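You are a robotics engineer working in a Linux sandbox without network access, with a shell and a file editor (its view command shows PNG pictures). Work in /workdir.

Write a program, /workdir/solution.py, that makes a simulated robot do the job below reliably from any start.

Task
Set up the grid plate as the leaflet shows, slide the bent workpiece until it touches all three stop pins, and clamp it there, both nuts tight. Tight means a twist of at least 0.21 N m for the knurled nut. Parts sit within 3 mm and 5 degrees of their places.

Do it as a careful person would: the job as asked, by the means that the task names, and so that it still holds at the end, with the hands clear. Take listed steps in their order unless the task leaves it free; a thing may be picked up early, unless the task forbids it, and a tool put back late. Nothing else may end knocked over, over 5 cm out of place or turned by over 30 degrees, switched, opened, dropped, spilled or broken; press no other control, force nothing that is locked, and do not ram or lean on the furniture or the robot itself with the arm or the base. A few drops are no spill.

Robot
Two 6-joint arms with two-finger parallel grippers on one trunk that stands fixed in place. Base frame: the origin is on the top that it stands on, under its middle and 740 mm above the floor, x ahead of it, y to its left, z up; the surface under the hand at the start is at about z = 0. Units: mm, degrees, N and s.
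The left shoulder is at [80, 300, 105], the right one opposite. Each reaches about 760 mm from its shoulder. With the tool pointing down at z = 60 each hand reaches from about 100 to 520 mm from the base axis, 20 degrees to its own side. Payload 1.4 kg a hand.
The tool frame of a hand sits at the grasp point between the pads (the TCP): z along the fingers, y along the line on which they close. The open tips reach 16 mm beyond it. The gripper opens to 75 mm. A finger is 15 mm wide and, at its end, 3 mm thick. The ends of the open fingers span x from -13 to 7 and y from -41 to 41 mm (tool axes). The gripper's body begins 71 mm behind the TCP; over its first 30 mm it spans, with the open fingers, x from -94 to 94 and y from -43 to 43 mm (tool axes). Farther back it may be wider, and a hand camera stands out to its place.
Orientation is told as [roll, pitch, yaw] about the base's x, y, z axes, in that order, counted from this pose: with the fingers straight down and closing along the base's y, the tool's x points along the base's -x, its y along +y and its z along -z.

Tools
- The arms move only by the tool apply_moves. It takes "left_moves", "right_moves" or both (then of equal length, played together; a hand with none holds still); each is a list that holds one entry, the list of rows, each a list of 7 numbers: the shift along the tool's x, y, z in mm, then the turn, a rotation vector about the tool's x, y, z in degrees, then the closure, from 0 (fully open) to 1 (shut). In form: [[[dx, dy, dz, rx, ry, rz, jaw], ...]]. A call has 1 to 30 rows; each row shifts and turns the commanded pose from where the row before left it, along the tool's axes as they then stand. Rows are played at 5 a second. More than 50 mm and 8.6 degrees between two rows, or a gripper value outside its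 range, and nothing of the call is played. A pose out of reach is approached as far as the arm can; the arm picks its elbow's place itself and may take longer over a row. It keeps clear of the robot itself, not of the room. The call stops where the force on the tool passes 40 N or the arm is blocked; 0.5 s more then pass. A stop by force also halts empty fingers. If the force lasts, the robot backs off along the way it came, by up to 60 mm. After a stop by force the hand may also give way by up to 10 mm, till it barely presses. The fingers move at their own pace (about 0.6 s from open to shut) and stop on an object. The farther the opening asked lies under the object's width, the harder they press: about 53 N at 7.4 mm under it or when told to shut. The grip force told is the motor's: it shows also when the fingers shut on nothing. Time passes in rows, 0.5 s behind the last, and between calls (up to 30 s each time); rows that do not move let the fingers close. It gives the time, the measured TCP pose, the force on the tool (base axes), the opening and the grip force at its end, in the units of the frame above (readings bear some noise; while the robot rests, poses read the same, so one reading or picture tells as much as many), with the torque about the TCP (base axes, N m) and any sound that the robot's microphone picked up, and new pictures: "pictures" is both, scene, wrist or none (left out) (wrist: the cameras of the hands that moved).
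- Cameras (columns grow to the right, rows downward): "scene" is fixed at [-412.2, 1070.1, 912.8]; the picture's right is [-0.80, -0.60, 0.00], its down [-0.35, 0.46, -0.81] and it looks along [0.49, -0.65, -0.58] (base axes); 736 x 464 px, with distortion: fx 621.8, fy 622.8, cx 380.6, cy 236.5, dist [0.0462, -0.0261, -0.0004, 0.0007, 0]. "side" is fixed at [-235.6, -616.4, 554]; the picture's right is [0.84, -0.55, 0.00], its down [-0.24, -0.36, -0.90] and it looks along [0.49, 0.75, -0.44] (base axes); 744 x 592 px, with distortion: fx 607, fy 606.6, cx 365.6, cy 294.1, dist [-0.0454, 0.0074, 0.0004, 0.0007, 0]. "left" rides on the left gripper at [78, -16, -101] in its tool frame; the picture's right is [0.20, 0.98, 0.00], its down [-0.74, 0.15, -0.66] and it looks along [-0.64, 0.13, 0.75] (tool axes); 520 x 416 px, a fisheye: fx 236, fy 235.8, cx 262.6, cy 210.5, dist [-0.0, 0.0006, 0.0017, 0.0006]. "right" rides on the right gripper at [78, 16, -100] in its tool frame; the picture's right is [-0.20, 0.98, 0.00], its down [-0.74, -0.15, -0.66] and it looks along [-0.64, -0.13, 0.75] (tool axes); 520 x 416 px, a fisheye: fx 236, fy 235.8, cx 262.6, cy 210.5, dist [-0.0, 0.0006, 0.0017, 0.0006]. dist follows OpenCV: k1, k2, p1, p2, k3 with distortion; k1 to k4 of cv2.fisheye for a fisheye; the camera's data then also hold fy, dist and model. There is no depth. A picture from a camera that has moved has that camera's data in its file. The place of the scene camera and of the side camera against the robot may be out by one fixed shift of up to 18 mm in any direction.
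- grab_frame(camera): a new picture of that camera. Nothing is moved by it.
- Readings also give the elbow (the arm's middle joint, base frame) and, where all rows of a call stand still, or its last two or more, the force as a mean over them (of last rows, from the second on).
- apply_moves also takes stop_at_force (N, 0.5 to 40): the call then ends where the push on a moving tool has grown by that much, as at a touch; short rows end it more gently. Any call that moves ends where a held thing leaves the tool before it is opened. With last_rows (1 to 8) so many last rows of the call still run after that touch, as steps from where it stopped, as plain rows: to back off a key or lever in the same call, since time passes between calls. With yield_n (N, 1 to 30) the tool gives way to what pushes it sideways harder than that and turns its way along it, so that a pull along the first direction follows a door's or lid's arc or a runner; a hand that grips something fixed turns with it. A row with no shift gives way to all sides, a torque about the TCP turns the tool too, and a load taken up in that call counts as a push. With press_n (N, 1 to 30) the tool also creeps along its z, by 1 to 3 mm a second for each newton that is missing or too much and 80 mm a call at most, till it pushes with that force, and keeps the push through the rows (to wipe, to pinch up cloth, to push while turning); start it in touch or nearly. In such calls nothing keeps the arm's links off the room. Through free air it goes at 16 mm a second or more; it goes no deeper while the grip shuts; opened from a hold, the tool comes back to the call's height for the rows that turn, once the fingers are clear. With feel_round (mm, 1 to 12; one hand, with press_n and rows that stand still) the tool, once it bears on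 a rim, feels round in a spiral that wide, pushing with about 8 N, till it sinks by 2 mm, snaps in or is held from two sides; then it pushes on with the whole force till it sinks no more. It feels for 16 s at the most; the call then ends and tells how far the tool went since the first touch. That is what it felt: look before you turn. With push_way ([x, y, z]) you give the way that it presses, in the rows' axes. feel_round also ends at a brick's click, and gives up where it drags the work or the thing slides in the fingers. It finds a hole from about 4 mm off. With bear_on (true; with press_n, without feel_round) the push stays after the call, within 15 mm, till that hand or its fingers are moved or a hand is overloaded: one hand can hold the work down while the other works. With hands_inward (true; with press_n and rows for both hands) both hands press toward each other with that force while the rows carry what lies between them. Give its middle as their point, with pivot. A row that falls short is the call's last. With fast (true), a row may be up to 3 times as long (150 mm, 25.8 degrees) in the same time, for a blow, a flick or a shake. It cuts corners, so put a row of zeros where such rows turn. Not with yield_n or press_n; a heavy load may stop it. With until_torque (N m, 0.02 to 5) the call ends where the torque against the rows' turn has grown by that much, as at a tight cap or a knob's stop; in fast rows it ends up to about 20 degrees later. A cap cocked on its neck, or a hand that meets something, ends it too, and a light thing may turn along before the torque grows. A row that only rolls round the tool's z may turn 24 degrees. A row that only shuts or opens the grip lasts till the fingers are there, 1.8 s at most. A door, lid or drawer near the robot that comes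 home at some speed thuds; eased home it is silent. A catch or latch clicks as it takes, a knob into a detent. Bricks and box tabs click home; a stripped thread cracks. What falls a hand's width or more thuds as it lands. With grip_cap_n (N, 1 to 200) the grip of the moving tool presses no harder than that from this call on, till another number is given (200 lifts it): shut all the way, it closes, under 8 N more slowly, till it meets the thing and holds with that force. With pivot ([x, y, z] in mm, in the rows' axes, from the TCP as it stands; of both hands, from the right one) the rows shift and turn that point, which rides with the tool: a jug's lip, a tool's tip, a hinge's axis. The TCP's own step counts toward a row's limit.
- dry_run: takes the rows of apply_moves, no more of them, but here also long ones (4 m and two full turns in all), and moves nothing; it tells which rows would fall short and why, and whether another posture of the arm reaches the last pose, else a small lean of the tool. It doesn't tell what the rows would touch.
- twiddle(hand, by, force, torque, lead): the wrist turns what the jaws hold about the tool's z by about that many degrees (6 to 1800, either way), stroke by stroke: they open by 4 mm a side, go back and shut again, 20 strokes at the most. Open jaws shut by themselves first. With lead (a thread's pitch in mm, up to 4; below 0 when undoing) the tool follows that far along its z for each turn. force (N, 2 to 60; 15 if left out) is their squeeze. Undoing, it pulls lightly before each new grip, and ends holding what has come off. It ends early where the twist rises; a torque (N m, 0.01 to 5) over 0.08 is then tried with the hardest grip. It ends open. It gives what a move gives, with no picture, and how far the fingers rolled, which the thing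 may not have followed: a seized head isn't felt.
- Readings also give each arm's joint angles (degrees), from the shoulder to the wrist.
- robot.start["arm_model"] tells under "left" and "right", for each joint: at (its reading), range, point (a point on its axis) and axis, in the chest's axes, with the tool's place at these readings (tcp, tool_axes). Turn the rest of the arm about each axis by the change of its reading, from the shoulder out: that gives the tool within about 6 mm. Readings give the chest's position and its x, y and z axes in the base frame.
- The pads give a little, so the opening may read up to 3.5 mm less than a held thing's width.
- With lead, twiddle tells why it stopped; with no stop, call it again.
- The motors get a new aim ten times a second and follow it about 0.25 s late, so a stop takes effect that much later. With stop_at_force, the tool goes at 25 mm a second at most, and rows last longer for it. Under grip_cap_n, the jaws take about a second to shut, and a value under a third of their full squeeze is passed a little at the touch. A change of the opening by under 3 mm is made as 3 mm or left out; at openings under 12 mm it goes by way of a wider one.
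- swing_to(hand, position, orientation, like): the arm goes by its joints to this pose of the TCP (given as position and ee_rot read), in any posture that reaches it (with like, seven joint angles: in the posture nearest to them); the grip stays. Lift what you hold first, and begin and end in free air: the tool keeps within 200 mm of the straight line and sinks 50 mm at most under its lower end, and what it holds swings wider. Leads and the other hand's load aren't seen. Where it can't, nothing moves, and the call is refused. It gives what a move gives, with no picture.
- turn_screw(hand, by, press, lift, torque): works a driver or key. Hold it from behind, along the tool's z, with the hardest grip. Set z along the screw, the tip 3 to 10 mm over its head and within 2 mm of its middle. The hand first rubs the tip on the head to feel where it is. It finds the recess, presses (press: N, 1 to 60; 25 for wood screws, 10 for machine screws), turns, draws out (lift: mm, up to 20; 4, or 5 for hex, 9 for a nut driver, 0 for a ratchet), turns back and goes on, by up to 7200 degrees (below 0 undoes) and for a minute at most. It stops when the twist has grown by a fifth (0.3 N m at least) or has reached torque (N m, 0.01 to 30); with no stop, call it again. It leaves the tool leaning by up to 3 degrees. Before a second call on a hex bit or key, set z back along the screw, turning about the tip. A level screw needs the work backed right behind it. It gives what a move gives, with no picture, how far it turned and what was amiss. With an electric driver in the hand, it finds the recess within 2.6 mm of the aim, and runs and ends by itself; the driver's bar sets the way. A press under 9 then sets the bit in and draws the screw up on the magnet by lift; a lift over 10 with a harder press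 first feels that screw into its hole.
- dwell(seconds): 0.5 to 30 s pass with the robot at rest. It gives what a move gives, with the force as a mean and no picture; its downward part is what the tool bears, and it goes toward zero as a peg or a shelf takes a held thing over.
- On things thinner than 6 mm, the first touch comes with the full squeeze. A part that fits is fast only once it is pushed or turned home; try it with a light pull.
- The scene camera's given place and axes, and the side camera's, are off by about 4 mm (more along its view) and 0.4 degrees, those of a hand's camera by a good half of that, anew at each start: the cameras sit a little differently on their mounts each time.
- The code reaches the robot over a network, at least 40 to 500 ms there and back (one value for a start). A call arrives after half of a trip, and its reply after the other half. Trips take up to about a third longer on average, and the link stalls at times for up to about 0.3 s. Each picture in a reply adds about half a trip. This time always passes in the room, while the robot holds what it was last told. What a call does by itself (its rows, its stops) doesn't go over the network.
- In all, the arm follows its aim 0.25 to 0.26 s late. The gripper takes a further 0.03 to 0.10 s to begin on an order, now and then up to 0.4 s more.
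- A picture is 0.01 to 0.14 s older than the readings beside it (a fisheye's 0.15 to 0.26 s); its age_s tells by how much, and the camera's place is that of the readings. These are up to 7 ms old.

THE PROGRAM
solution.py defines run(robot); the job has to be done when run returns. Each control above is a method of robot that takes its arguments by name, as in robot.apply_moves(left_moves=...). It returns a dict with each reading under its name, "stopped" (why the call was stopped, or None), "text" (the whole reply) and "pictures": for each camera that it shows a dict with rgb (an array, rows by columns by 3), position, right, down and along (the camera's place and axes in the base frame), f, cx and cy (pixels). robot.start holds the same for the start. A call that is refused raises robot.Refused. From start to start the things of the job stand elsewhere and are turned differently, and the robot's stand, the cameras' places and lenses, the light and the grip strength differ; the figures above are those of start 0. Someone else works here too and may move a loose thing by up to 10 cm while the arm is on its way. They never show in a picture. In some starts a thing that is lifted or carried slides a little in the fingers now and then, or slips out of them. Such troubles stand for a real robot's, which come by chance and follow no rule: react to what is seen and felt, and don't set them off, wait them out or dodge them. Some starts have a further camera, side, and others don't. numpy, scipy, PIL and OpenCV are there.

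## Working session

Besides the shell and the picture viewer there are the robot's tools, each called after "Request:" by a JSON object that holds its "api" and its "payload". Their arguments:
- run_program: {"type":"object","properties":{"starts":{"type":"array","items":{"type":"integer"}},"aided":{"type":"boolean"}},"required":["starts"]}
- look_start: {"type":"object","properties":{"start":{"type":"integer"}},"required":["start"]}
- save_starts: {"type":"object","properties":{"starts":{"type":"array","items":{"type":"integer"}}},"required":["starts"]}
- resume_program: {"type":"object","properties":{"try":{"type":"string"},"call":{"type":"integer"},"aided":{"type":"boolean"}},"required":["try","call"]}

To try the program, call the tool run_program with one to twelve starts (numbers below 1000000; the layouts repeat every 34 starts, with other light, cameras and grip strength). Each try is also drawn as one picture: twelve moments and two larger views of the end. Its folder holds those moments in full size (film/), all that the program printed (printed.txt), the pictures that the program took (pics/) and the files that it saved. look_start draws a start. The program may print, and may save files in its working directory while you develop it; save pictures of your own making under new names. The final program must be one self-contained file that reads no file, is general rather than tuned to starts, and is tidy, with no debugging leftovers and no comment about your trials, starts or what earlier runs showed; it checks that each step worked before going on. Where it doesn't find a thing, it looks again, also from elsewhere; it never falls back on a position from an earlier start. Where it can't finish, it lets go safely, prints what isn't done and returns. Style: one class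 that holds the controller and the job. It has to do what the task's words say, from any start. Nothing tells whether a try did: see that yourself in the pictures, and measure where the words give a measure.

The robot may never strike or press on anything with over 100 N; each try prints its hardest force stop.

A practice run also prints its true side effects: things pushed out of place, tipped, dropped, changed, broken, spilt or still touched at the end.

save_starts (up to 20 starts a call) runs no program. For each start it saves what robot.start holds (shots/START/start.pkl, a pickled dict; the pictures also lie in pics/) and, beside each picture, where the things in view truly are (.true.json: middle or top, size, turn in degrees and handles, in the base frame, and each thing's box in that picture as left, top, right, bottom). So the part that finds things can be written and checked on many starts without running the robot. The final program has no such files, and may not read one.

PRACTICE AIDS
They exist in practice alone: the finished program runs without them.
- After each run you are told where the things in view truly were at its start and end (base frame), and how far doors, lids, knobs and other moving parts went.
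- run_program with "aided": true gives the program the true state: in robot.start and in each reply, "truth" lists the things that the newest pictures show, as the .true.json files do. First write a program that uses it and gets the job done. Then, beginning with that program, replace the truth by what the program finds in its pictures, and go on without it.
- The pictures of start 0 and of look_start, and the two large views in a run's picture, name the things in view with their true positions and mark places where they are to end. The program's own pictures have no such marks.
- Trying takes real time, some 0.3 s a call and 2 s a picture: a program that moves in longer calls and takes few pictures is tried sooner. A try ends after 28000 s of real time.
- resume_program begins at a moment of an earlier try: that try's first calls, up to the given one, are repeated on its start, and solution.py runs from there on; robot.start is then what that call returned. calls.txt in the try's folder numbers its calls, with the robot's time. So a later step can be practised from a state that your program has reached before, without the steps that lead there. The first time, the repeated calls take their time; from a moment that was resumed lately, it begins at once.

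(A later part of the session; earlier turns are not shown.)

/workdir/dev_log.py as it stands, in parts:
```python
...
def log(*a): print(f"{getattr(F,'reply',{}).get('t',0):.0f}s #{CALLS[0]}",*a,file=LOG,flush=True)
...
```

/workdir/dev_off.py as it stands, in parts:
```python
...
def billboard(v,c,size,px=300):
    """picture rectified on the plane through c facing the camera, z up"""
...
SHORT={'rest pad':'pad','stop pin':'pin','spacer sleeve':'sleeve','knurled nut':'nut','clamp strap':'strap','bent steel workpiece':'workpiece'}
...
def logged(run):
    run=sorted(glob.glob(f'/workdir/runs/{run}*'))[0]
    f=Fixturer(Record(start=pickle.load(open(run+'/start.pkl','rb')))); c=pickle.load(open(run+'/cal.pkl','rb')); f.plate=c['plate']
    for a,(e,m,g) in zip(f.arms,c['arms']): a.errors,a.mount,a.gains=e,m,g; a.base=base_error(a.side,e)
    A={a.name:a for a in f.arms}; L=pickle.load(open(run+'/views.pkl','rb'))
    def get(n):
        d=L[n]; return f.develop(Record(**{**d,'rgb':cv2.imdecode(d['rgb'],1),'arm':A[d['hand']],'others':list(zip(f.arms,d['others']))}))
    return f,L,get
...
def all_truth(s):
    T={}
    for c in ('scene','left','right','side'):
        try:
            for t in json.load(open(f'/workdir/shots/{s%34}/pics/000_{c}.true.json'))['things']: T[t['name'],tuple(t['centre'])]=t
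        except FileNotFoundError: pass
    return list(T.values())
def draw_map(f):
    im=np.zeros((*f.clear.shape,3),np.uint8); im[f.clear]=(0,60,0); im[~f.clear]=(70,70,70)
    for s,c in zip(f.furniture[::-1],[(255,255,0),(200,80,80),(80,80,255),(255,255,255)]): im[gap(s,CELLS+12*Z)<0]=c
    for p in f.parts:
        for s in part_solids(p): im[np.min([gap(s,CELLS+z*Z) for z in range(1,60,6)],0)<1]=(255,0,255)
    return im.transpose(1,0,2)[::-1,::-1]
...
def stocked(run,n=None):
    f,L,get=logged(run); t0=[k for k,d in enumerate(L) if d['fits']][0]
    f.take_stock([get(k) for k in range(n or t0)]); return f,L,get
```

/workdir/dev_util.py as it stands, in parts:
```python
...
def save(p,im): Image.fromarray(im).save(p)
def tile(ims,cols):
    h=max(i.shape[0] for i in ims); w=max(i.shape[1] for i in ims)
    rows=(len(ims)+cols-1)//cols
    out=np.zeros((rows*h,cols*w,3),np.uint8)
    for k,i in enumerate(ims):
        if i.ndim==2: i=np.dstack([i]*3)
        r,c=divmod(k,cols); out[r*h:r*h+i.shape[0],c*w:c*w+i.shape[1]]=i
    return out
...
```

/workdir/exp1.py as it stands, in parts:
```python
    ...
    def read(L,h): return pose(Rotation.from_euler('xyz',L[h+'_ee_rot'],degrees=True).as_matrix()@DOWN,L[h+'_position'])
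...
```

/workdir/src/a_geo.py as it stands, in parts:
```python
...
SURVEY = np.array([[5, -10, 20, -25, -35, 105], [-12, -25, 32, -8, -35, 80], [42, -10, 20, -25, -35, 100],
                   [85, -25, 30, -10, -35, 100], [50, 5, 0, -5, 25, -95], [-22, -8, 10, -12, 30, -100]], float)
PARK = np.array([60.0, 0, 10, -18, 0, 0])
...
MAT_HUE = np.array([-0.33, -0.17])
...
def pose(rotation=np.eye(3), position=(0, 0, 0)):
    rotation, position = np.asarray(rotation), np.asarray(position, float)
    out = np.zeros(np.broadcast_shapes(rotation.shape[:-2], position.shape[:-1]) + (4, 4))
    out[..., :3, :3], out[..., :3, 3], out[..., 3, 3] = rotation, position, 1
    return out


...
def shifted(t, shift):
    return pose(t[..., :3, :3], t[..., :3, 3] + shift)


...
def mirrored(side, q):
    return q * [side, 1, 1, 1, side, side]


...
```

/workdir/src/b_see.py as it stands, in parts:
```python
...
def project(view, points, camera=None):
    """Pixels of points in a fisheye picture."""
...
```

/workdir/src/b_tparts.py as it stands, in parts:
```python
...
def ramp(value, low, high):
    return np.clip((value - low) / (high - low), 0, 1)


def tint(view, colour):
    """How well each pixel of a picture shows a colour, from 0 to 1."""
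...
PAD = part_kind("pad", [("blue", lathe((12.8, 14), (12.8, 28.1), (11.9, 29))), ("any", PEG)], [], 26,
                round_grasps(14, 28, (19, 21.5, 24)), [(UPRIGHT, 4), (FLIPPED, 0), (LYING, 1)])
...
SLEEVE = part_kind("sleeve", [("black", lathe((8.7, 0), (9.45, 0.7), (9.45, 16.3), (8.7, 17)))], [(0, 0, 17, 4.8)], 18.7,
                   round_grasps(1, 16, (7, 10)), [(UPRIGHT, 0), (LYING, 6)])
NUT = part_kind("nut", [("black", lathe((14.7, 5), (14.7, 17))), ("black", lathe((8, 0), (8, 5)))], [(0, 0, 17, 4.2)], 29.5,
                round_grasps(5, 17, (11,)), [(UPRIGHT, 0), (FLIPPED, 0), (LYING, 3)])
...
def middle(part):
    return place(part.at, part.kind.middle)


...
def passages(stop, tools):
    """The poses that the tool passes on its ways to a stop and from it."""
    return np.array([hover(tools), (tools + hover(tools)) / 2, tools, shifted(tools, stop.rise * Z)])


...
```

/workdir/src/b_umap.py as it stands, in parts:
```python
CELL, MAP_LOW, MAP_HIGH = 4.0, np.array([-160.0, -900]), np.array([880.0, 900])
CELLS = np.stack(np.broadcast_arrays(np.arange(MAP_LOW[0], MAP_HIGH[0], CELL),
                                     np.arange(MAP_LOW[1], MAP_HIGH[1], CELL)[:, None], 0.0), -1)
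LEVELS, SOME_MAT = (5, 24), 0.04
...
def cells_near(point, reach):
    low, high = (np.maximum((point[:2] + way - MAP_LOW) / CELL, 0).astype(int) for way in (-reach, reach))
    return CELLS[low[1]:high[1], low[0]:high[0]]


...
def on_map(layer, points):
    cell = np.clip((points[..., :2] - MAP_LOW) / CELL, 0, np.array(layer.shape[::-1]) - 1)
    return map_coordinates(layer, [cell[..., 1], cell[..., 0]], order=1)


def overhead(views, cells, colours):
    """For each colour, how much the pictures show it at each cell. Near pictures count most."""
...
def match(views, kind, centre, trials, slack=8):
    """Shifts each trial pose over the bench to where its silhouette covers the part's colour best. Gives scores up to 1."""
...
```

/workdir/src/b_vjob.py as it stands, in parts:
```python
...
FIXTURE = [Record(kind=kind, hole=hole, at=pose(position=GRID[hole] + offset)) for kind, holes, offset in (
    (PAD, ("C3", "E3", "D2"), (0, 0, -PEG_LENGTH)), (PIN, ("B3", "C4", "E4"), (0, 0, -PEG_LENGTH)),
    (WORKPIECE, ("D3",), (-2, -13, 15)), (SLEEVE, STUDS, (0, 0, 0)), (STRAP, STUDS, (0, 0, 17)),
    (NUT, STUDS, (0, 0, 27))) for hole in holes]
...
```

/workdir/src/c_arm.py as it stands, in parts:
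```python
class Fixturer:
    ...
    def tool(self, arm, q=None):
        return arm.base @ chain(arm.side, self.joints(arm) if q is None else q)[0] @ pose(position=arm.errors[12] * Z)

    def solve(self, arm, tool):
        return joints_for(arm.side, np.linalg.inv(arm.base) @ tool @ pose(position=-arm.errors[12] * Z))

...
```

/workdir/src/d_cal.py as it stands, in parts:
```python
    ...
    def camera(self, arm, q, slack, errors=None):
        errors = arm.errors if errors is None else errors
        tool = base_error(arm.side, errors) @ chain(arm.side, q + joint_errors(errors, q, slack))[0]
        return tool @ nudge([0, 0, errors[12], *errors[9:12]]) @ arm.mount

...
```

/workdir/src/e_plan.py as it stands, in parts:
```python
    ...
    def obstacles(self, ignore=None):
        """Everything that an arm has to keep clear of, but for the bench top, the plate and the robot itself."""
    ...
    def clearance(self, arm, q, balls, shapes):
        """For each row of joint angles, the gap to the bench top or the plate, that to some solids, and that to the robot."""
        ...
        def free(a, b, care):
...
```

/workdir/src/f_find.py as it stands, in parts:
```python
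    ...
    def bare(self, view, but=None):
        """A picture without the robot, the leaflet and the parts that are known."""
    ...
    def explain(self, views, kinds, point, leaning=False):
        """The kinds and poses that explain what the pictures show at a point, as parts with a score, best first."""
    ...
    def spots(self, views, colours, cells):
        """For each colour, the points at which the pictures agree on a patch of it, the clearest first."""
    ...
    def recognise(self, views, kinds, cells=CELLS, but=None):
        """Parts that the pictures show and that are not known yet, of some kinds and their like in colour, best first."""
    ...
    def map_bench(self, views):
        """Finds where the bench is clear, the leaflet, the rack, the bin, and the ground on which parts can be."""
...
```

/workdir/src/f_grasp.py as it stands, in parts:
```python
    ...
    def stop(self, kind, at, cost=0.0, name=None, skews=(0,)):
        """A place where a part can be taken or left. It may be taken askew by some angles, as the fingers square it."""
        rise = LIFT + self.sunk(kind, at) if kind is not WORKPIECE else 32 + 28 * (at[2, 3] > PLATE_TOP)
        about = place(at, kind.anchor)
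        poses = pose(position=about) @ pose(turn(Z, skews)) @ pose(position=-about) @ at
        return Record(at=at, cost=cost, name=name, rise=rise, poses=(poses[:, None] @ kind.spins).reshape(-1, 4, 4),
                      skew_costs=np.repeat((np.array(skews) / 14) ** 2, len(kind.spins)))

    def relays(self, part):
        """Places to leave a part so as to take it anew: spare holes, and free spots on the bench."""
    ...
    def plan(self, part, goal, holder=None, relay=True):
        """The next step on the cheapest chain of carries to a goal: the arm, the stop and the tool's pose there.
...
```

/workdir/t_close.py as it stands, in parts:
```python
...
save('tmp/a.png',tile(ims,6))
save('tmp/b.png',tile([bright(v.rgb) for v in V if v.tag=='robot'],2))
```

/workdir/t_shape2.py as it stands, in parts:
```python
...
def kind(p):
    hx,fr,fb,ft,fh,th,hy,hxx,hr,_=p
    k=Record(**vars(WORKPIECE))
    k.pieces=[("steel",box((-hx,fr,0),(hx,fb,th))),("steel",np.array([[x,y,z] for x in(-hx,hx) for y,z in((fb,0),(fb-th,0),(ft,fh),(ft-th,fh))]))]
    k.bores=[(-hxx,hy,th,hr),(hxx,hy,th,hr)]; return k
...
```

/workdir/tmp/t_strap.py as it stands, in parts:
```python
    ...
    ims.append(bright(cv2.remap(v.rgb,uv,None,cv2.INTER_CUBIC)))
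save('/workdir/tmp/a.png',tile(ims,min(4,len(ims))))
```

```bash
cd /workdir && cat > tmp/t_79.py <<'E'
exec(open('/workdir/dev_off.py').read())
f,L,get=stocked('038_start79')
f.permitted=lambda arm,q: np.ones(len(q),bool)
for a in f.arms: a.q=mirrored(a.side,PARK)
p=min(f.parts,key=lambda p:np.linalg.norm(middle(p)-[375,40,21])); p.at=pose(position=(375.5,40.7,0))
e=FIXTURE[1]; s=f.plan(p,f.stop(PAD,f.plate@e.at,name=e.hole)); arm=s.arm
print(s.arm.name,s.cost,s.tool,f.solve(arm,s.tool))
q=f.solve(arm,passages(s.stop,s.tool)); print(q, f.clearance(arm,q,PAD.hand,f.obstacles(p)))
print(f.solve(arm,shifted(s.tool,np.outer([23,30,40,60],Z))), arm.errors)
p.grip=np.linalg.inv(s.tool)@p.at; print(p.grip); p.grip[:3,3]=[6,-5.6,29.8]; arm.held=p
near=sorted(f.relays(p),key=lambda stop: np.linalg.norm(stop.at[:3,3]-s.tool[:3,3])+30*stop.cost)[:80]
for st in near:
    if st.at[2,2]>.9: 
        r=f.plan(p,f.stop(PAD,st.at,name=st.name),arm,False); print(st.name,st.at[:3,3],r and r.cost)
E
python tmp/t_79.py; grep -n "def cheapest_chain" -A24 src/*.py
```

```text
right 6.630673585234431 [[ -0.96   0.26   0.13 373.76]
 [  0.26   0.97  -0.03  41.17]
 [ -0.13   0.    -0.99  33.85]
 [  0.     0.     0.     1.  ]] [ 44.69  49.19 -33.99 -18.01  -5.83 -59.51]
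[[ 44.94  50.11 -45.89  -6.99  -5.84 -59.76]
 [ 44.81  49.23 -39.16 -12.86  -5.83 -59.64]
 [ 44.69  49.19 -33.99 -18.01  -5.83 -59.51]
 [ 44.67  49.32 -37.86 -14.27  -5.83 -59.49]] [[ 40.2   18.03   3.5   12.05]
 [ 22.9   20.32  17.68  20.9 ]
 [155.72 174.01 185.19 178.11]]
[[ 44.66  49.5  -39.78 -12.53  -5.83 -59.48]
 [ 44.65  49.77 -41.86 -10.72  -5.83 -59.47]
 [ 44.64  50.35 -45.18  -7.97  -5.82 -59.46]
 [ 44.61  52.48 -53.75  -1.55  -5.82 -59.43]] [ 0.13  0.31 -0.21 -0.09 -0.74  0.79  0.73 -0.63  2.56  0.14 -0.13  0.28 -1.59  0.24 -1.16  0.05  0.07  0.29  1.03  0.16]
[[-0.96  0.26 -0.13  2.63]
 [ 0.26  0.97 -0.    0.  ]
 [ 0.13 -0.03 -0.99 33.79]
 [ 0.    0.    0.    1.  ]]
A5 [344.25  -7.53   8.  ] None
None [420.  40.   0.] None
A3 [287.82 -64.24   8.  ] None
D5 [429.32 -92.16   8.  ] None
None [280. 160.   0.] None
A1 [ 231.4  -120.95    8.  ] None
G5 [ 514.39 -176.8     8.  ] None
G3 [ 457.96 -233.51    8.  ] None
None [300. 300.   0.] None
G1 [ 401.54 -290.23    8.  ] None
None [140. -60.   0.] 0.06269204616546631
src/b_tparts.py:282:def cheapest_chain(table, stop_costs, grasp_costs, holder):
src/b_tparts.py-283-    """The cost and the (stop, arm, grasp) steps of the best way to stop 0, from stop 1 or from an arm's last grasp.
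src/b_tparts.py-284-    The table holds the cost of each stop for each arm and grasp."""
src/b_tparts.py-285-    to_go, rounds = np.where(np.arange(len(table)), np.inf, 0.0), []
src/b_tparts.py-286-    for _ in range(4):
src/b_tparts.py-287-        leaving = table + to_go[:, None, None]
src/b_tparts.py-288-        taking = (table + leaving.min(0) + grasp_costs).reshape(len(table), -1)
src/b_tparts.py-289-        rounds.append((leaving, taking))
src/b_tparts.py-290-        to_go = np.r_[0, (taking.min(1) + stop_costs)[1:]]
src/b_tparts.py-291-    if holder is None:
src/b_tparts.py-292-        total, hold = taking[1].min(), divmod(taking[1].argmin(), table.shape[2])
src/b_tparts.py-293-        steps = [(1, *hold)]
src/b_tparts.py-294-    else:
src/b_tparts.py-295-        steps, hold = [], (holder, table.shape[2] - 1)
src/b_tparts.py-296-        total = leaving[:, hold[0], hold[1]].min()
src/b_tparts.py-297-    if not np.isfinite(total):
src/b_tparts.py-298-        return total, []
src/b_tparts.py-299-    for k in range(3, -1, -1):
src/b_tparts.py-300-        stop = rounds[k][0][:, hold[0], hold[1]].argmin()
src/b_tparts.py-301-        steps.append((stop, *hold))
src/b_tparts.py-302-        if stop == 0:
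src/b_tparts.py-303-            return total, steps
src/b_tparts.py-304-        hold = divmod(rounds[k - 1][1][stop].argmin(), table.shape[2])
src/b_tparts.py-305-        steps.append((stop, *hold))
```

```bash
cd /workdir && cat > tmp/t_79.py <<'E'
exec(open('/workdir/dev_off.py').read())
f,L,get=stocked('038_start79')
im=draw_map(f).copy(); g=f.ground.T[::-1,::-1]; im[~g]//=2; im[~g,0]+=60
P=np.array([735,-387,9.]); ims=[]
for n in range(20):
    v=get(n); uv=project(v,P[None])[0]
    if 0<uv[0]<520 and 0<uv[1]<416 and (P-v.camera[:3,3])@v.camera[:3,2]>0:
        b,to,off=billboard(v,P,200,200); b=b.copy(); cv2.putText(b,f'{n} {off:.0f} d{np.linalg.norm(P-v.camera[:3,3]):.0f} f{int(v.free[int(uv[1]),int(uv[0])])}',(3,12),0,.4,(255,255,0)); ims.append(b)
save('tmp/a.png',tile(ims,min(8,len(ims)))); save('tmp/b.png',im)
print(MAP_LOW,MAP_HIGH,CELL,LEVELS,[on_map(m.view(np.uint8),P[None]) for m in (f.ground,f.clear,f.known,f.bin)],SURVEY)
E
python tmp/t_79.py; cat src/b_umap.py
```

```text
[-160. -900.] [880. 900.] 4.0 (5, 24) [array([1], dtype=uint8), array([1], dtype=uint8), array([0], dtype=uint8), array([0], dtype=uint8)] [[   5.  -10.   20.  -25.  -35.  105.]
 [ -12.  -25.   32.   -8.  -35.   80.]
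 [  42.  -10.   20.  -25.  -35.  100.]
 [  85.  -25.   30.  -10.  -35.  100.]
 [  50.    5.    0.   -5.   25.  -95.]
 [ -22.   -8.   10.  -12.   30. -100.]]


CELL, MAP_LOW, MAP_HIGH = 4.0, np.array([-160.0, -900]), np.array([880.0, 900])
CELLS = np.stack(np.broadcast_arrays(np.arange(MAP_LOW[0], MAP_HIGH[0], CELL),
                                     np.arange(MAP_LOW[1], MAP_HIGH[1], CELL)[:, None], 0.0), -1)
LEVELS, SOME_MAT = (5, 24), 0.04
LEAFLET_HALF, LEAFLET_LEAN, RACK_HALF = 210.0, 32.0, np.array([84.0, 60, 23])
CLUTTER_HEIGHT, BIN_HEIGHT, BEHIND = 62.0, 130.0, -90.0


def disc(radius):
    return cv2.getStructuringElement(cv2.MORPH_ELLIPSE, (2 * round(radius / CELL) + 1,) * 2)


def cells_near(point, reach):
    low, high = (np.maximum((point[:2] + way - MAP_LOW) / CELL, 0).astype(int) for way in (-reach, reach))
    return CELLS[low[1]:high[1], low[0]:high[0]]


def grown(mask, radius):
    return cv2.dilate(mask.view(np.uint8), disc(radius)) > 0


def opened(mask, radius):
    return grown(~grown(~mask, radius), radius)


def islands(mask):
    """The connected patches of a map, each with its middle and its length."""
    count, labels = cv2.connectedComponents(mask.view(np.uint8))
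    for island in (labels == k for k in range(1, count)):
        yield island, CELLS[island].mean(0), max(cv2.minAreaRect(CELLS[island][:, :2].astype(np.float32))[1])


def footprint(shapes, margin):
    """The cells of the bench map that lie within a margin of some solids."""
    mask = np.zeros(CELLS.shape[:2], bool)
    for shape in shapes:
        near = np.abs(CELLS[..., :2] - shape.at[:2, 3]).max(-1) < np.linalg.norm(shape.half) + shape.radius + margin
        mask[near] |= np.minimum(gap(shape, CELLS[near] + Z), gap(shape, CELLS[near] + 20 * Z)) < margin
    return mask


def on_map(layer, points):
    cell = np.clip((points[..., :2] - MAP_LOW) / CELL, 0, np.array(layer.shape[::-1]) - 1)
    return map_coordinates(layer, [cell[..., 1], cell[..., 0]], order=1)


def overhead(views, cells, colours):
    """For each colour, how much the pictures show it at each cell. Near pictures count most."""
    total, weight = np.zeros((len(colours), *cells.shape[:2]), np.float32), 1e-3
    for view in views:
        pixels, sight = project(view, cells), cells - view.camera[:3, 3]
        distance = np.linalg.norm(sight, axis=-1)
        seen = (sample(view.free.view(np.uint8), pixels) > 0) * (sight[..., 2] < -0.33 * distance) * (300 / distance) ** 2
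        total += seen * np.array([sample(tint(view, colour), pixels) for colour in colours])
        weight = weight + seen
    return dict(zip(colours, total / weight))


def best_fit(terms, spots, headings):
    """The level pose, of those at spots with headings, at which patterns of points meet the highest values on maps."""
    poses = pose(turn(Z, headings), spots[:, None]).reshape(-1, 4, 4)
    scores = sum(on_map(layer.astype(np.float32), place(poses, points)).mean(1) for layer, points in terms) / len(terms)
    return poses[scores.argmax()], scores.max()


def dots(xs, ys):
    return np.array([[x, y, 0.0] for x in xs for y in ys])


def find_leaflet(clear, white):
    """The leaflet on its stand: a white face that leans back from a straight foot with free bench before and beside it."""
    soft = cv2.GaussianBlur(clear.astype(np.float32), (0, 0), 6)
    behind = cv2.blur(white * ~clear, (25, 25)) > 0.1
    edge = ~clear & grown(clear, 4) & behind & (np.abs(soft - 0.5) < 0.15)
    if not edge.any():
        return []
    back = heading(-np.stack(np.gradient(soft)[::-1], -1)[edge])
    along = np.linspace(-200, 200, 21)
    terms = [(clear, dots((-3, -7), along)), (~clear, dots((2, 6), along)), (white, dots((20, 60, 100), along[::2])),
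             (clear, dots((10, 25), (-222, -216, 216, 222)))]
    foot, score = best_fit(terms, CELLS[edge], back[:, None] + np.arange(-4, 5))
    face = solid(foot @ pose(turn(Y, LEAFLET_LEAN)) @ pose(position=(56, 0, 160)), (60, LEAFLET_HALF + 6, 165))
    return [face] if score > 0.7 else []


def find_rack(black):
    """The low black block beside the plate, from a map at the height of its top."""
    heart = ~grown(black < 0.4, 44) & (cv2.blur(black, (70, 70)) < 0.6)
    if not heart.any():
        return []
    rim = np.array([[x, y, 0] for x in np.linspace(-1, 1, 9) for y in np.linspace(-1, 1, 7) if max(abs(x), abs(y)) == 1])
    terms = [(layer, rim * (RACK_HALF + side * step)) for layer, side in ((black, -1), (1 - black, 1)) for step in (2, 8)]
    at, score = best_fit(terms, CELLS[heart][:3000], np.arange(0, 180, 3)[None])
    return [solid(at, RACK_HALF)] if score > 0.68 else []


def patch(mask, height):
    """Cells of the bench map that things of at most some height stand on."""
    outside, inside = (cv2.distanceTransform(m.view(np.uint8), cv2.DIST_L2, 5) for m in (~mask, mask))
    return Record(distances=CELL * np.minimum(outside - inside - 1, 500), height=height)


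def silhouettes(view, kind, at, centre, step, half):
    """A part's silhouette on a level grid round a centre: that of its own colour, and that of its other pieces."""
    masks, eye = np.zeros((2, 2 * half + 1, 2 * half + 1), np.float32), view.camera[:3, 3]
    pieces = [(colour, place(at, corners) - eye) for colour, corners in kind.pieces]
    for colour, ways in sorted(pieces, key=lambda piece: -np.linalg.norm(piece[1].mean(0))):
        ring = cv2.convexHull((8 * ((cast(view, ways, centre[2]) - centre)[:, :2] / step + half)).astype(np.int32))
        for mask, own in zip(masks, (True, False)):
            cv2.fillConvexPoly(mask, ring, float((colour == kind.colour) == own), cv2.LINE_4, 3)
    return masks


def match(views, kind, centre, trials, slack=8):
    """Shifts each trial pose over the bench to where its silhouette covers the part's colour best. Gives scores up to 1."""
    step, half = max(kind.size / 36, 1.0), 28
    span = step * np.arange(-half - slack, half + slack + 1)
    grid = centre + np.stack(np.broadcast_arrays(span, span[:, None], 0.0), -1)
    gain, shown = 0, 0.15
    for view in views:
        pixels = project(view, grid)
        seen = sample(view.free.astype(np.float32), pixels)
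        layers = np.array([seen * sample(tint(view, colour), pixels) for colour in (kind.colour, "any")] + [seen])
        windows = np.lib.stride_tricks.sliding_window_view(layers, (3, 2 * half + 1, 2 * half + 1))[0]
        own, rest = np.stack([silhouettes(view, kind, at, centre, step, half) for at in trials], 1)
        ring, area = maximum_filter(own, (1, 9, 9)) - own, (own + rest).sum((1, 2)) + 1
        patterns = np.stack([2 * own - ring, 1.5 * rest, -own - 0.5 * rest], 1).reshape(len(trials), -1) / area[:, None]
        fit = (patterns @ windows.reshape(-1, patterns.shape[1]).T).reshape(len(trials), *windows.shape[:2])
        gain = gain + (fit + maximum_filter(fit, (1, 3, 3))) / 2
        shown = shown + (seen[slack:-slack, slack:-slack] * (own + rest)).sum((1, 2)) / area
    rows, columns = np.unravel_index(gain.reshape(len(trials), -1).argmax(1), gain.shape[1:])
    shifts = step * np.c_[columns - slack, rows - slack, 0 * rows]
    return gain.max((1, 2)) / np.maximum(shown, 0.8), shifted(np.array(trials), shifts)
```

View /workdir/tmp/a.png

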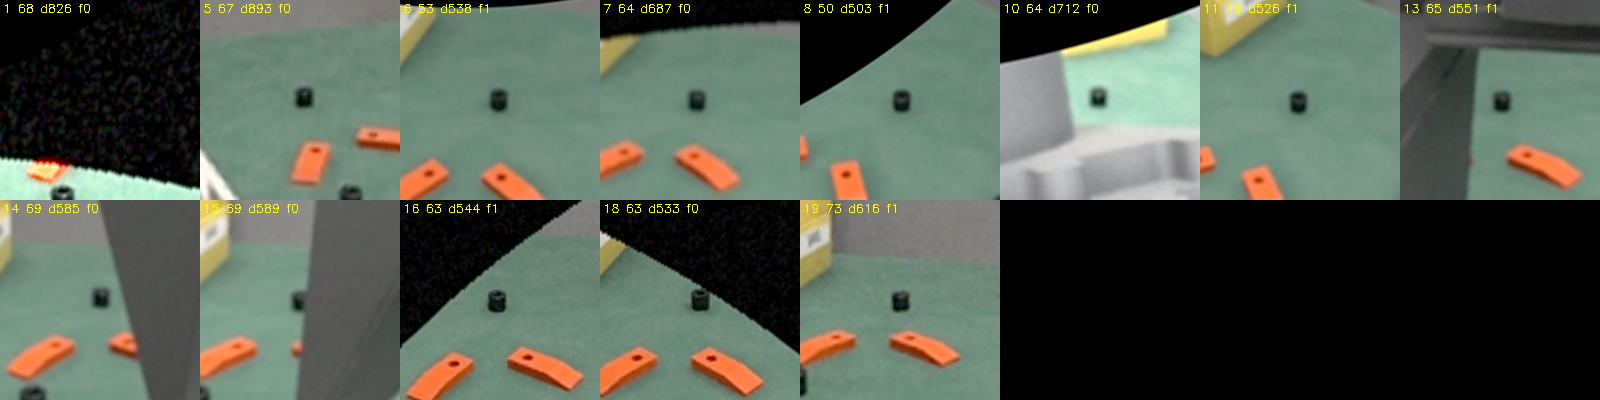

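View /workdir/tmp/b.png

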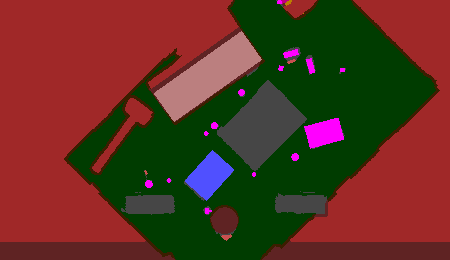

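```bash
cd /workdir && cat > tmp/t_79.py <<'E'
exec(open('/workdir/dev_off.py').read())
f,L,get=logged('038_start79'); V=[get(k) for k in range(20)]; f.map_bench(V)
B=[f.bare(v) for v in V]
P=np.array([735,-387,0.]); cells=cells_near(P,60); ims=[]
for n,v in enumerate(B):
    m=overhead([v],cells+9*Z,['black','mat'])
    if m['mat'].max()+m['black'].max()>.1:
        im=(255*np.dstack([m['black'],m['mat']*.5,0*m['mat']])).astype(np.uint8); im=cv2.resize(im,(180,180),interpolation=0); cv2.putText(im,f"{n} {m['black'].max():.2f}",(3,12),0,.4,(255,255,255)); ims.append(im)
for lv in LEVELS:
    m=overhead(B,cells+lv*Z,['black','mat']); shown=m['black']*ramp(m['mat'],.6,.35); peak=cv2.GaussianBlur(shown,(0,0),1.3)-cv2.GaussianBlur(shown,(0,0),5.2)
    print(lv,m['black'].max(),m['mat'].min(),peak.max())
    im=(255*np.dstack([m['black'],m['mat']*.5,0*m['mat']])).astype(np.uint8); ims.append(cv2.resize(im,(180,180),interpolation=0))
save('tmp/a.png',tile(ims,min(8,len(ims))))
S=f.spots(B,['black'],CELLS)['black']; print(len(S),[(k,p.round()) for k,p in enumerate(S)][:40])
print([(g.kind.name,round(g.score,2),middle(g)) for g in list(f.explain(B,[NUT,SLEEVE],P+5*Z))[:3]])
E
python tmp/t_79.py
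```

```text
5 0.9983880216843082 0.08691717654061507 0.3213101734484577
24 0.8972963319188686 0.47025387098444377 0.02948021942734481
18 [(0, array([ 604., -480.,    5.])), (1, array([ 248., -284.,    5.])), (2, array([136., 320.,  24.])), (3, array([ 252., -280.,   24.])), (4, array([   8., -288.,   24.])), (5, array([ 584., -460.,   24.])), (6, array([76., 92.,  5.])), (7, array([136., 304.,   5.])), (8, array([ 608., -228.,    5.])), (9, array([ 592., -220.,   24.])), (10, array([ 740., -388.,    5.])), (11, array([176., 300.,  24.])), (12, array([176., 308.,   5.])), (13, array([136., 156.,   5.])), (14, array([ 128., -284.,   24.])), (15, array([ -84., -232.,   24.])), (16, array([ 132., -276.,    5.])), (17, array([ 472., -796.,   24.]))]
[('sleeve', np.float32(-0.02), array([ 737.8 , -386.  ,    9.45])), ('sleeve', np.float32(-0.02), array([ 737.8 , -386.  ,    9.45])), ('sleeve', np.float32(-0.02), array([ 737.8 , -387.  ,    9.45]))]
```

View /workdir/tmp/a.png

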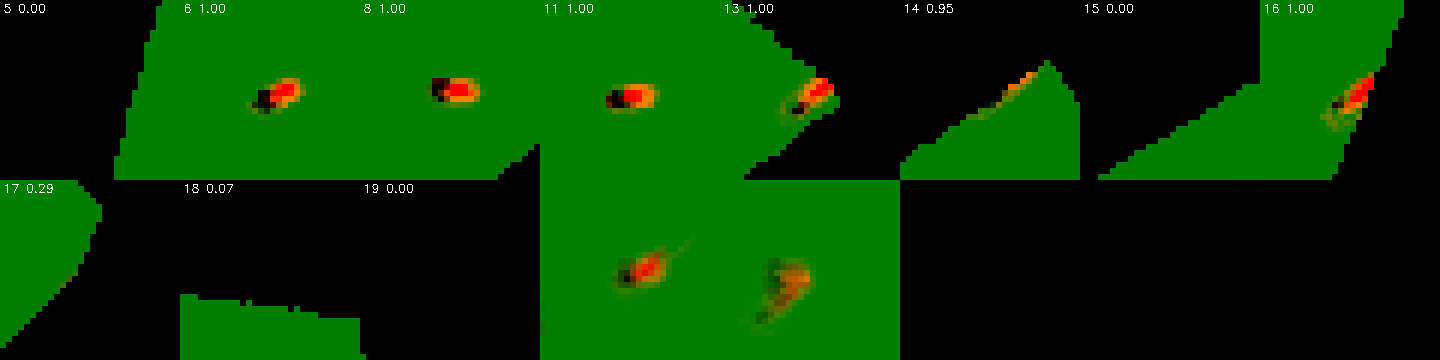

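```bash
cd /workdir && cat > tmp/t_79.py <<'E'
exec(open('/workdir/dev_off.py').read())
f,L,get=logged('038_start79')
P=np.array([735,-387,9.])
print(MAT_HUE,[a.gains for a in f.arms])
for n in (11,):
    v=get(n); x,y=project(v,P[None])[0].round().astype(int); s=np.s_[y-6:y+7,x-6:x+7]
    np.set_printoptions(precision=1,linewidth=200)
    print(v.mat_light); print(v.rgb[y,x-7:x+8].T); print((cv2.GaussianBlur(v.light,(0,0),.7)-v.mat_light)[s]); print(v.hue[s][...,0]); print(v.hue[s][...,1]); print(tint(v,'black')[s])
E
python tmp/t_79.py; grep -n "def develop" -A32 src/*.py | cut -d- -f3-; grep -n "def learn_camera" -A22 src/*.py | cut -d- -f3-
```

```text
[-0.33 -0.17] [array([1.02, 1.  , 0.99], dtype=float32), array([1.04, 0.99, 0.97], dtype=float32)]
4.27502
[[48 46 36 21  7  1  7 14 14  5  0  1  8 24 38]
 [74 69 53 32 12  4  8 15 16  9  6  9 20 40 57]
 [62 60 47 28 11  3  8 16 17  8  4  6 15 32 49]]
[[-0.2 -0.2 -0.2 -0.1 -0.1 -0.1 -0.1 -0.2 -0.2 -0.2 -0.2 -0.2 -0.2]
 [-0.1 -0.1 -0.2 -0.2 -0.2 -0.2 -0.2 -0.2 -0.2 -0.2 -0.2 -0.2 -0.2]
 [-0.1 -0.1 -0.2 -0.2 -0.3 -0.4 -0.4 -0.3 -0.3 -0.2 -0.2 -0.2 -0.2]
 [-0.1 -0.2 -0.3 -0.5 -0.7 -0.8 -0.8 -0.7 -0.5 -0.4 -0.3 -0.2 -0.2]
 [-0.1 -0.2 -0.5 -0.8 -1.2 -1.3 -1.2 -1.1 -1.  -0.9 -0.6 -0.4 -0.3]
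 [-0.2 -0.3 -0.7 -1.2 -1.7 -1.6 -1.4 -1.4 -1.6 -1.5 -1.3 -0.9 -0.5]
 [-0.2 -0.4 -0.9 -1.6 -2.  -1.7 -1.4 -1.5 -1.8 -2.1 -1.9 -1.3 -0.7]
 [-0.2 -0.6 -1.1 -1.7 -1.9 -1.6 -1.4 -1.6 -1.9 -2.2 -2.1 -1.5 -0.8]
 [-0.2 -0.6 -1.2 -1.6 -1.7 -1.5 -1.5 -1.8 -2.1 -2.2 -2.1 -1.5 -0.8]
 [-0.2 -0.5 -1.  -1.4 -1.5 -1.5 -1.8 -2.1 -2.3 -2.2 -1.9 -1.2 -0.6]
 [-0.2 -0.4 -0.7 -1.  -1.2 -1.4 -1.8 -2.1 -2.2 -2.  -1.4 -0.8 -0.4]
 [-0.1 -0.2 -0.4 -0.5 -0.7 -0.9 -1.2 -1.5 -1.7 -1.4 -0.9 -0.5 -0.3]
 [-0.1 -0.1 -0.2 -0.3 -0.3 -0.5 -0.6 -0.8 -0.9 -0.7 -0.5 -0.3 -0.2]]
[[-0.4 -0.4 -0.4 -0.4 -0.4 -0.4 -0.4 -0.4 -0.3 -0.4 -0.4 -0.4 -0.4]
 [-0.4 -0.4 -0.4 -0.4 -0.4 -0.3 -0.3 -0.3 -0.3 -0.3 -0.3 -0.4 -0.4]
 [-0.4 -0.4 -0.4 -0.4 -0.4 -0.3 -0.3 -0.3 -0.3 -0.3 -0.3 -0.3 -0.4]
 [-0.4 -0.4 -0.4 -0.4 -0.4 -0.3 -0.3 -0.3 -0.3 -0.3 -0.3 -0.3 -0.3]
 [-0.4 -0.4 -0.4 -0.4 -0.4 -0.3 -0.3 -0.3 -0.3 -0.4 -0.4 -0.4 -0.4]
 [-0.3 -0.3 -0.3 -0.3 -0.3 -0.3 -0.2 -0.3 -0.4 -0.4 -0.4 -0.4 -0.4]
 [-0.3 -0.3 -0.3 -0.3 -0.3 -0.2 -0.1 -0.2 -0.3 -0.5 -0.5 -0.5 -0.4]
 [-0.3 -0.3 -0.3 -0.3 -0.2 -0.1 -0.1 -0.2 -0.3 -0.5 -0.6 -0.5 -0.4]
 [-0.3 -0.3 -0.3 -0.3 -0.2 -0.2 -0.2 -0.3 -0.4 -0.5 -0.5 -0.5 -0.4]
 [-0.3 -0.3 -0.3 -0.3 -0.3 -0.3 -0.3 -0.4 -0.5 -0.5 -0.5 -0.4 -0.4]
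 [-0.3 -0.3 -0.3 -0.3 -0.3 -0.4 -0.4 -0.5 -0.6 -0.5 -0.4 -0.4 -0.3]
 [-0.3 -0.3 -0.3 -0.3 -0.3 -0.4 -0.4 -0.5 -0.5 -0.4 -0.4 -0.3 -0.3]
 [-0.3 -0.3 -0.3 -0.3 -0.3 -0.3 -0.4 -0.4 -0.4 -0.4 -0.3 -0.3 -0.3]]
[[-0.2 -0.2 -0.2 -0.2 -0.2 -0.2 -0.2 -0.2 -0.2 -0.2 -0.2 -0.2 -0.2]
 [-0.2 -0.2 -0.2 -0.2 -0.2 -0.2 -0.2 -0.2 -0.2 -0.2 -0.2 -0.2 -0.2]
 [-0.2 -0.2 -0.2 -0.2 -0.2 -0.2 -0.2 -0.2 -0.2 -0.2 -0.2 -0.2 -0.2]
 [-0.2 -0.2 -0.2 -0.2 -0.2 -0.2 -0.2 -0.2 -0.2 -0.2 -0.2 -0.2 -0.2]
 [-0.2 -0.2 -0.2 -0.2 -0.1 -0.1 -0.1 -0.1 -0.2 -0.2 -0.2 -0.2 -0.2]
 [-0.2 -0.2 -0.1 -0.1 -0.1 -0.1 -0.1 -0.1 -0.1 -0.2 -0.2 -0.2 -0.2]
 [-0.2 -0.1 -0.1 -0.1 -0.1 -0.  -0.  -0.1 -0.1 -0.2 -0.2 -0.2 -0.2]
 [-0.2 -0.1 -0.1 -0.1 -0.1 -0.  -0.  -0.  -0.1 -0.2 -0.2 -0.2 -0.2]
 [-0.2 -0.1 -0.1 -0.1 -0.1 -0.  -0.  -0.1 -0.1 -0.2 -0.2 -0.2 -0.2]
 [-0.2 -0.1 -0.1 -0.1 -0.1 -0.1 -0.1 -0.1 -0.2 -0.2 -0.2 -0.2 -0.2]
 [-0.2 -0.2 -0.2 -0.2 -0.2 -0.2 -0.2 -0.2 -0.2 -0.2 -0.2 -0.2 -0.2]
 [-0.2 -0.2 -0.2 -0.2 -0.2 -0.2 -0.2 -0.2 -0.2 -0.2 -0.2 -0.2 -0.2]
 [-0.2 -0.2 -0.2 -0.2 -0.2 -0.2 -0.2 -0.2 -0.2 -0.2 -0.2 -0.2 -0.2]]
[[0.  0.  0.  0.  0.  0.  0.  0.  0.  0.  0.  0.  0. ]
 [0.  0.  0.  0.  0.  0.  0.  0.  0.  0.  0.  0.  0. ]
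 [0.  0.  0.  0.  0.  0.  0.  0.  0.  0.  0.  0.  0. ]
 [0.  0.  0.  0.  0.3 0.7 0.7 0.3 0.  0.  0.  0.  0. ]
 [0.  0.  0.  0.6 0.8 1.  1.  1.  0.8 0.6 0.2 0.  0. ]
 [0.  0.  0.3 0.8 1.  1.  1.  1.  0.8 0.3 0.2 0.3 0. ]
 [0.  0.  0.9 1.  1.  1.  1.  1.  1.  0.  0.  0.  0.2]
 [0.  0.  1.  1.  1.  1.  1.  1.  1.  0.  0.  0.  0.3]
 [0.  0.2 0.9 1.  1.  1.  1.  1.  0.6 0.  0.  0.  0.3]
 [0.  0.  0.9 1.  1.  1.  1.  0.4 0.  0.  0.  0.4 0.1]
 [0.  0.  0.4 0.9 0.9 0.7 0.2 0.  0.  0.  0.3 0.4 0. ]
 [0.  0.  0.  0.  0.3 0.7 0.3 0.  0.  0.2 0.6 0.  0. ]
 [0.  0.  0.  0.  0.  0.  0.2 0.4 0.5 0.3 0.  0.  0. ]]
src/d_cal.py:9:    def develop(self, view):
        """Adds to a picture its colours, the camera's pose and the mask of what the hand leaves in sight."""
        arm = view.arm
        logs = np.log(view.rgb * arm.gains + 4, dtype=np.float32)
        soft = np.log(cv2.GaussianBlur(view.rgb * arm.gains, (0, 0), 1.1) + 4)
        view.light, view.hue = logs.mean(2), soft[..., ::2] - soft[..., 1:2]
        view.mat = np.linalg.norm(view.hue - MAT_HUE, axis=-1) < 0.17
        view.grey = (np.linalg.norm(view.hue, axis=-1) < 0.22) & ~view.mat
        view.tints, view.camera = {}, nudge([0, 0, 0, *arm.errors[9:12]]) @ arm.mount
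        rows, columns = np.indices(view.mat.shape)
        view.lit = (np.hypot(columns - view.lens[2], rows - view.lens[3]) < 254) & (np.minimum(rows, columns) > 1)
        view.free = view.lit & ~cover(view, hand_pieces(view.width), 3)
        view.camera = self.camera(arm, view.q, view.slack)
        view.mat_light = np.median(view.light[view.mat & view.free]) if (view.mat & view.free).sum() > 500 else np.log(70)
        return view

    def learn_camera(self, arm, views):
        """Finds a camera's colour cast from the hand's grey, and its true place from the open fingers."""
        mean = np.mean([view.rgb for view in views], 0).astype(np.float32)
        grey = mean[370:410, 230:290].mean((0, 1))
        arm.gains = grey.mean() / grey
        image = cv2.GaussianBlur(np.sqrt(mean * arm.gains), (0, 0), 0.7)
        image = image.mean(2) + 2 * np.abs(image[..., 1] - image[..., 0])
        half, depth = views[0].width / 2, np.arange(2, 32, 2.0)
        edges = [np.c_[6.15 + 0 * depth, half + 3.05 + 0.143 * depth + 0.0015 * depth ** 2, 16 - depth],
                 np.linspace([4.7, half, 16], [-2, half, 16], 5),
                 np.linspace([6.15, half + 1.1, 16], [6.15, half + 2, 16], 3),
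                 np.c_[-3.5 - 1.4 * depth, half + 0 * depth, 16 - 1.593 * depth - 0.011 * depth ** 2]]
        points, normals = [], []
        for sign in (1, -1):
            inner = project(views[0], np.array([0, sign * (half + 5), -8]), arm.mount)
            for edge in edges:
                pixels = project(views[0], edge * [1, sign, 1], arm.mount)
src/d_cal.py:25:    def learn_camera(self, arm, views):
        """Finds a camera's colour cast from the hand's grey, and its true place from the open fingers."""
        mean = np.mean([view.rgb for view in views], 0).astype(np.float32)
        grey = mean[370:410, 230:290].mean((0, 1))
        arm.gains = grey.mean() / grey
        image = cv2.GaussianBlur(np.sqrt(mean * arm.gains), (0, 0), 0.7)
        image = image.mean(2) + 2 * np.abs(image[..., 1] - image[..., 0])
        half, depth = views[0].width / 2, np.arange(2, 32, 2.0)
        edges = [np.c_[6.15 + 0 * depth, half + 3.05 + 0.143 * depth + 0.0015 * depth ** 2, 16 - depth],
                 np.linspace([4.7, half, 16], [-2, half, 16], 5),
                 np.linspace([6.15, half + 1.1, 16], [6.15, half + 2, 16], 3),
                 np.c_[-3.5 - 1.4 * depth, half + 0 * depth, 16 - 1.593 * depth - 0.011 * depth ** 2]]
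        points, normals = [], []
        for sign in (1, -1):
            inner = project(views[0], np.array([0, sign * (half + 5), -8]), arm.mount)
            for edge in edges:
                pixels = project(views[0], edge * [1, sign, 1], arm.mount)
                normal = unit(np.gradient(pixels, axis=0)[:, ::-1] * [1, -1])
                points.append(edge * [1, sign, 1])
                normals.append(normal * np.sign((pixels.mean(0) - inner) @ normal.mean(0)))
        points, normals, shift = np.vstack(points), np.vstack(normals), np.zeros(3)
        for reach in (14, 8, 5, 3, 2, 2):
            pixels = project(views[0], points - shift, arm.mount)
```

```bash
cd /workdir && cat > tmp/t_black.py <<'E'
exec(open('/workdir/dev_off.py').read())
import os
mode=sys.argv[1]
_t=tint
def tint(view,colour):
    if colour in view.tints or mode=='old' or colour not in('black','mat'): return _t(view,colour)
    red, blue = view.hue[..., 0], view.hue[..., 1]
    plain = ramp(np.hypot(red - MAT_HUE[0], blue - MAT_HUE[1]), 0.12, 0.24) * ramp(np.hypot(red, blue), 0.34, 0.24)
    shade = cv2.GaussianBlur(view.light, (0, 0), 0.7) - view.mat_light
    if colour=='black': r=np.maximum(plain * ramp(shade, 0.5, 0.2), ramp(shade, -0.55, -0.9) * ramp(np.hypot(red, blue)+.3*np.minimum(shade+1,0), 0.5, 0.35))
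    else: r=cv2.erode((view.mat&((shade>-1.3)|(mode=='a'))).view(np.uint8), np.ones((2, 2)))
    view.tints[colour]=r.astype(np.float32); return view.tints[colour]
runs=[os.path.basename(r) for r in sorted(glob.glob('runs/03[4-8]_start*')) if os.path.exists(r+'/views.pkl')]
for run in runs:
    f,L,get=logged(run); t0=[k for k,d in enumerate(L) if d['fits']][0]; V=[get(k) for k in range(t0)]
    f.map_bench(V); found=f.recognise(V,[NUT]); s=int(run.split('start')[1])
    T=[t for t in all_truth(s) if t['name'] in('spacer sleeve','knurled nut')]; out=[]; used=set()
    for t in T:
        d,k=min([(np.linalg.norm(middle(g)[:2]-t['centre'][:2]),k) for k,g in enumerate(found)],default=(99,0))
        if d>22: out.append('MISS '); continue
        used.add(k); out.append(f"{found[k].score:.2f}{' ' if found[k].kind.name==SHORT[t['name']] else '*'}")
    print(run,' '.join(out),'|',' '.join(f'{g.score:.2f}' for k,g in enumerate(found) if k not in used),'| notclear',int((f.ground&~f.clear&~f.known).sum()),flush=True)
E
(python tmp/t_black.py old > tmp/b_old.txt &) ; python tmp/t_black.py b > tmp/b_b.txt; sleep 5; paste -d'\n' tmp/b_old.txt tmp/b_b.txt | awk 'NR%2{printf "%-75s",$0;next}{$1="";print " >>"$0}'
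```

```text
034_start109 0.55  0.45  0.75  0.66  | 0.27 | notclear 1458                 >> 0.61 0.50 0.75 0.68 | 0.27 | notclear 1491
034_start15 0.27  0.36  0.73  0.70  |  | notclear 1338                      >> 0.56 0.56 0.77 0.73 | | notclear 1386
034_start16 0.50  0.47  0.64  0.76  |  | notclear 1169                      >> 0.69 0.58 0.74 0.76 | | notclear 1215
034_start17 0.50  0.25  0.72  0.56  |  | notclear 1150                      >> 0.58 0.45 0.73 0.68 | | notclear 1219
034_start18 0.45  0.45  0.82  0.69  |  | notclear 1106                      >> 0.59 0.57 0.82 0.72 | | notclear 1158
034_start5 0.42  0.41  0.66  0.66  | 0.40 0.40 | notclear 1211              >> 0.58 0.49 0.69 0.69 | 0.40 0.40 | notclear 1278
035_start21 0.26  0.44  0.66  0.49* |  | notclear 1254                      >> 0.36 0.59 0.73 0.62 | | notclear 1319
035_start22 0.33  0.35  0.59  0.72  |  | notclear 1397                      >> 0.40 0.59 0.72 0.74 | | notclear 1448
035_start27 0.39  0.51  0.61  0.61  |  | notclear 1193                      >> 0.55 0.62 0.67 0.70 | | notclear 1252
035_start28 0.59  0.46  0.52  0.66  |  | notclear 1175                      >> 0.67 0.51 0.62 0.77 | | notclear 1220
035_start34 0.40  0.46  0.64  0.71  | 0.18 | notclear 1357                  >> 0.55 0.63 0.72 0.73 | 0.18 | notclear 1401
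035_start53 0.54  0.39  0.59  0.72  |  | notclear 1154                      >> 0.60 0.64 0.61 0.74 | | notclear 1226
036_start143 0.50  0.51  0.72  0.71  | 0.31 | notclear 1406                 >> 0.55 0.56 0.77 0.71 | 0.31 | notclear 1469
036_start31 0.44  0.64  0.69  0.68  |  | notclear 1234                      >> 0.58 0.71 0.71 0.69 | | notclear 1279
036_start32 0.49  0.59  0.75  0.64  | 0.42 0.42 0.32 0.30 | notclear 1540   >> 0.56 0.46 0.78 0.66 | 0.42 0.42 0.32 0.30 | notclear 1588
036_start33 0.38  0.18  0.67  0.67  | 0.43 0.29 | notclear 1450             >> 0.48 0.49 0.67 0.67 | 0.43 0.29 | notclear 1519
036_start60 0.35  0.46  0.72  0.68  |  | notclear 1187                      >> 0.61 0.62 0.74 0.72 | | notclear 1252
036_start63 0.48  0.56  0.74  0.69  |  | notclear 1369                      >> 0.60 0.63 0.74 0.71 | | notclear 1422
037_start103 0.45  0.34  0.67  0.75  | 0.40 0.39 0.29 | notclear 1257       >> 0.51 0.56 0.70 0.83 | 0.40 0.39 0.29 | notclear 1300
037_start143 0.62  0.50  0.72  0.69  | 0.31 | notclear 1417                 >> 0.63 0.55 0.78 0.71 | 0.31 | notclear 1477
037_start45 0.16  MISS  0.47  0.71  | 0.25 | notclear 1387                  >> 0.42 0.36 0.56 0.75 | 0.25 | notclear 1447
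037_start64 0.41  0.39  0.64  0.66  | 0.40 0.28 | notclear 1265             >> 0.50 0.46 0.65 0.68 | 0.40 0.28 | notclear 1329
037_start70 0.37  MISS  0.62  0.54  | 0.33 0.31 0.26 | notclear 1446        >> 0.44 0.35 0.63 0.64 | 0.33 0.31 0.26 | notclear 1490
037_start88 0.22  0.55  0.82  0.60  |  | notclear 1308                      >> 0.50 0.61 0.80 0.67 | | notclear 1357
038_start104 0.40  0.24  0.57  0.50  | 0.59 0.59 0.33 0.18 | notclear 1331  >> 0.54 0.52 0.67 0.67 | 0.59 0.59 0.33 0.18 | notclear 1393
038_start138 0.43  0.20  0.61  0.58  | 0.75 0.27 | notclear 1359            >> 0.58 0.59 0.69 0.67 | 0.75 0.27 | notclear 1435
038_start177 0.60  0.39  0.71  0.68  | 0.33 0.22 0.21 | notclear 1461       >> 0.62 0.48 0.73 0.69 | 0.33 0.22 0.21 | notclear 1525
038_start37 0.45  0.37  0.72  0.73  | 0.28 0.27 | notclear 1414             >> 0.64 0.53 0.74 0.75 | 0.28 0.27 | notclear 1455
038_start46 0.36  0.25  0.64  0.60  |  | notclear 1377                      >> 0.47 0.38 0.69 0.59 | | notclear 1438
038_start79 0.21  MISS  0.46* 0.70  | 0.58 | notclear 1382                  >> 0.47 0.37 0.56 0.73 | 0.58 0.20 | notclear 1436
```

```bash
cd /workdir && python - <<'E'
import glob,re,numpy as np
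rows=[]
for f in sorted(glob.glob('runs/03[3-8]_start*/log.txt')):
    L=open(f).read().splitlines()
    for i,l in enumerate(L):
        if re.match(r'\d+s #\d+ grasp ',l):
            m=re.search(r'settle (\w+) \[(.*?)\]',L[i-1])
            if m:
                v=np.array(m.group(2).split(),float); pl=[x for x in L[:i] if re.search(r' (plan \w+  |PINCH|FAR)',x)][-1]
                rows.append((np.linalg.norm(v),v,f.split('/')[1],l[:60],pl.split()[2:4]))
rows.sort(key=lambda r:-r[0]); print(len(rows),np.percentile([r[0] for r in rows],[50,90,97,99]))
for r in rows[:16]: print(round(r[0],1),*r[1:])
print(sum('grasp False' in r[3] for r in rows))
E
```

```text
604 [0.9        2.02484567 3.02385334 5.37424846]
16.3 [-2.3 -2.5 15.9] 036_start33 471s #230 grasp False w 26.0 False ['PINCH', 'sleeve']
12.7 [ 2.7 -3.2 12. ] 035_start22 149s #56 grasp True w 24.2 [ 8.6  0.  43.7] ['plan', 'pad']
6.1 [-2.2 -3.9 -4.1] 038_start37 217s #81 grasp True w 26.8 [-2.3  0.  27.8] ['plan', 'pad']
5.9 [ 4.4 -0.1  3.9] 035_start53 248s #154 grasp True w 15.0 [ 9.7 -0.  44.9] ['plan', 'pin']
5.9 [ 3.1 -1.9  4.6] 033_start69 548s #300 grasp True w 1.7 [  7.3 -44.   29.5] ['plan', 'workpiece']
5.5 [-0.4 -3.6 -4.2] 037_start45 400s #173 grasp True w 15.0 [-0.4  0.  31.1] ['plan', 'pin']
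5.4 [-1.7 -2.   4.7] 038_start79 222s #84 grasp True w 27.8 [ 6.  -5.6 29.8] ['plan', 'pad']
5.1 [0.7 1.8 4.7] 038_start37 952s #564 grasp True w 27.9 [ 2.7  8.8 22.6] ['PINCH', 'nut']
4.8 [2.7 0.5 3.9] 038_start79 172s #60 grasp True w 24.4 [ 9.7 -0.  37.8] ['plan', 'pad']
4.6 [2.1 1.8 3.7] 033_start69 468s #254 grasp True w 14.8 [10.3  0.  36.9] ['plan', 'pin']
4.5 [ 4.2 -0.8  1.3] 038_start104 618s #317 grasp True w 21.3 [ 4.9 -0.  18.6] ['plan', 'strap']
3.6 [-1.2 -1.8 -2.9] 036_start33 230s #95 grasp True w 24.5 [ 8.4 -0.  31.2] ['plan', 'pad']
3.5 [-2.6 -0.9 -2.2] 037_start70 722s #290 grasp True w 1.6 [ 15.7 -44.   25.1] ['plan', 'workpiece']
3.5 [ 2.7 -0.8  2. ] 037_start70 952s #417 grasp True w 21.2 [ 7.8 -0.8 17.6] ['plan', 'strap']
3.4 [ 1.9 -0.4  2.8] 033_start9 261s #126 grasp True w 24.5 [ 9.6 -0.  -1.8] ['plan', 'pad']
3.2 [-1.   2.9  0.8] 038_start46 687s #322 grasp True w 21.1 [15.4  0.  14.3] ['plan', 'strap']
3
```

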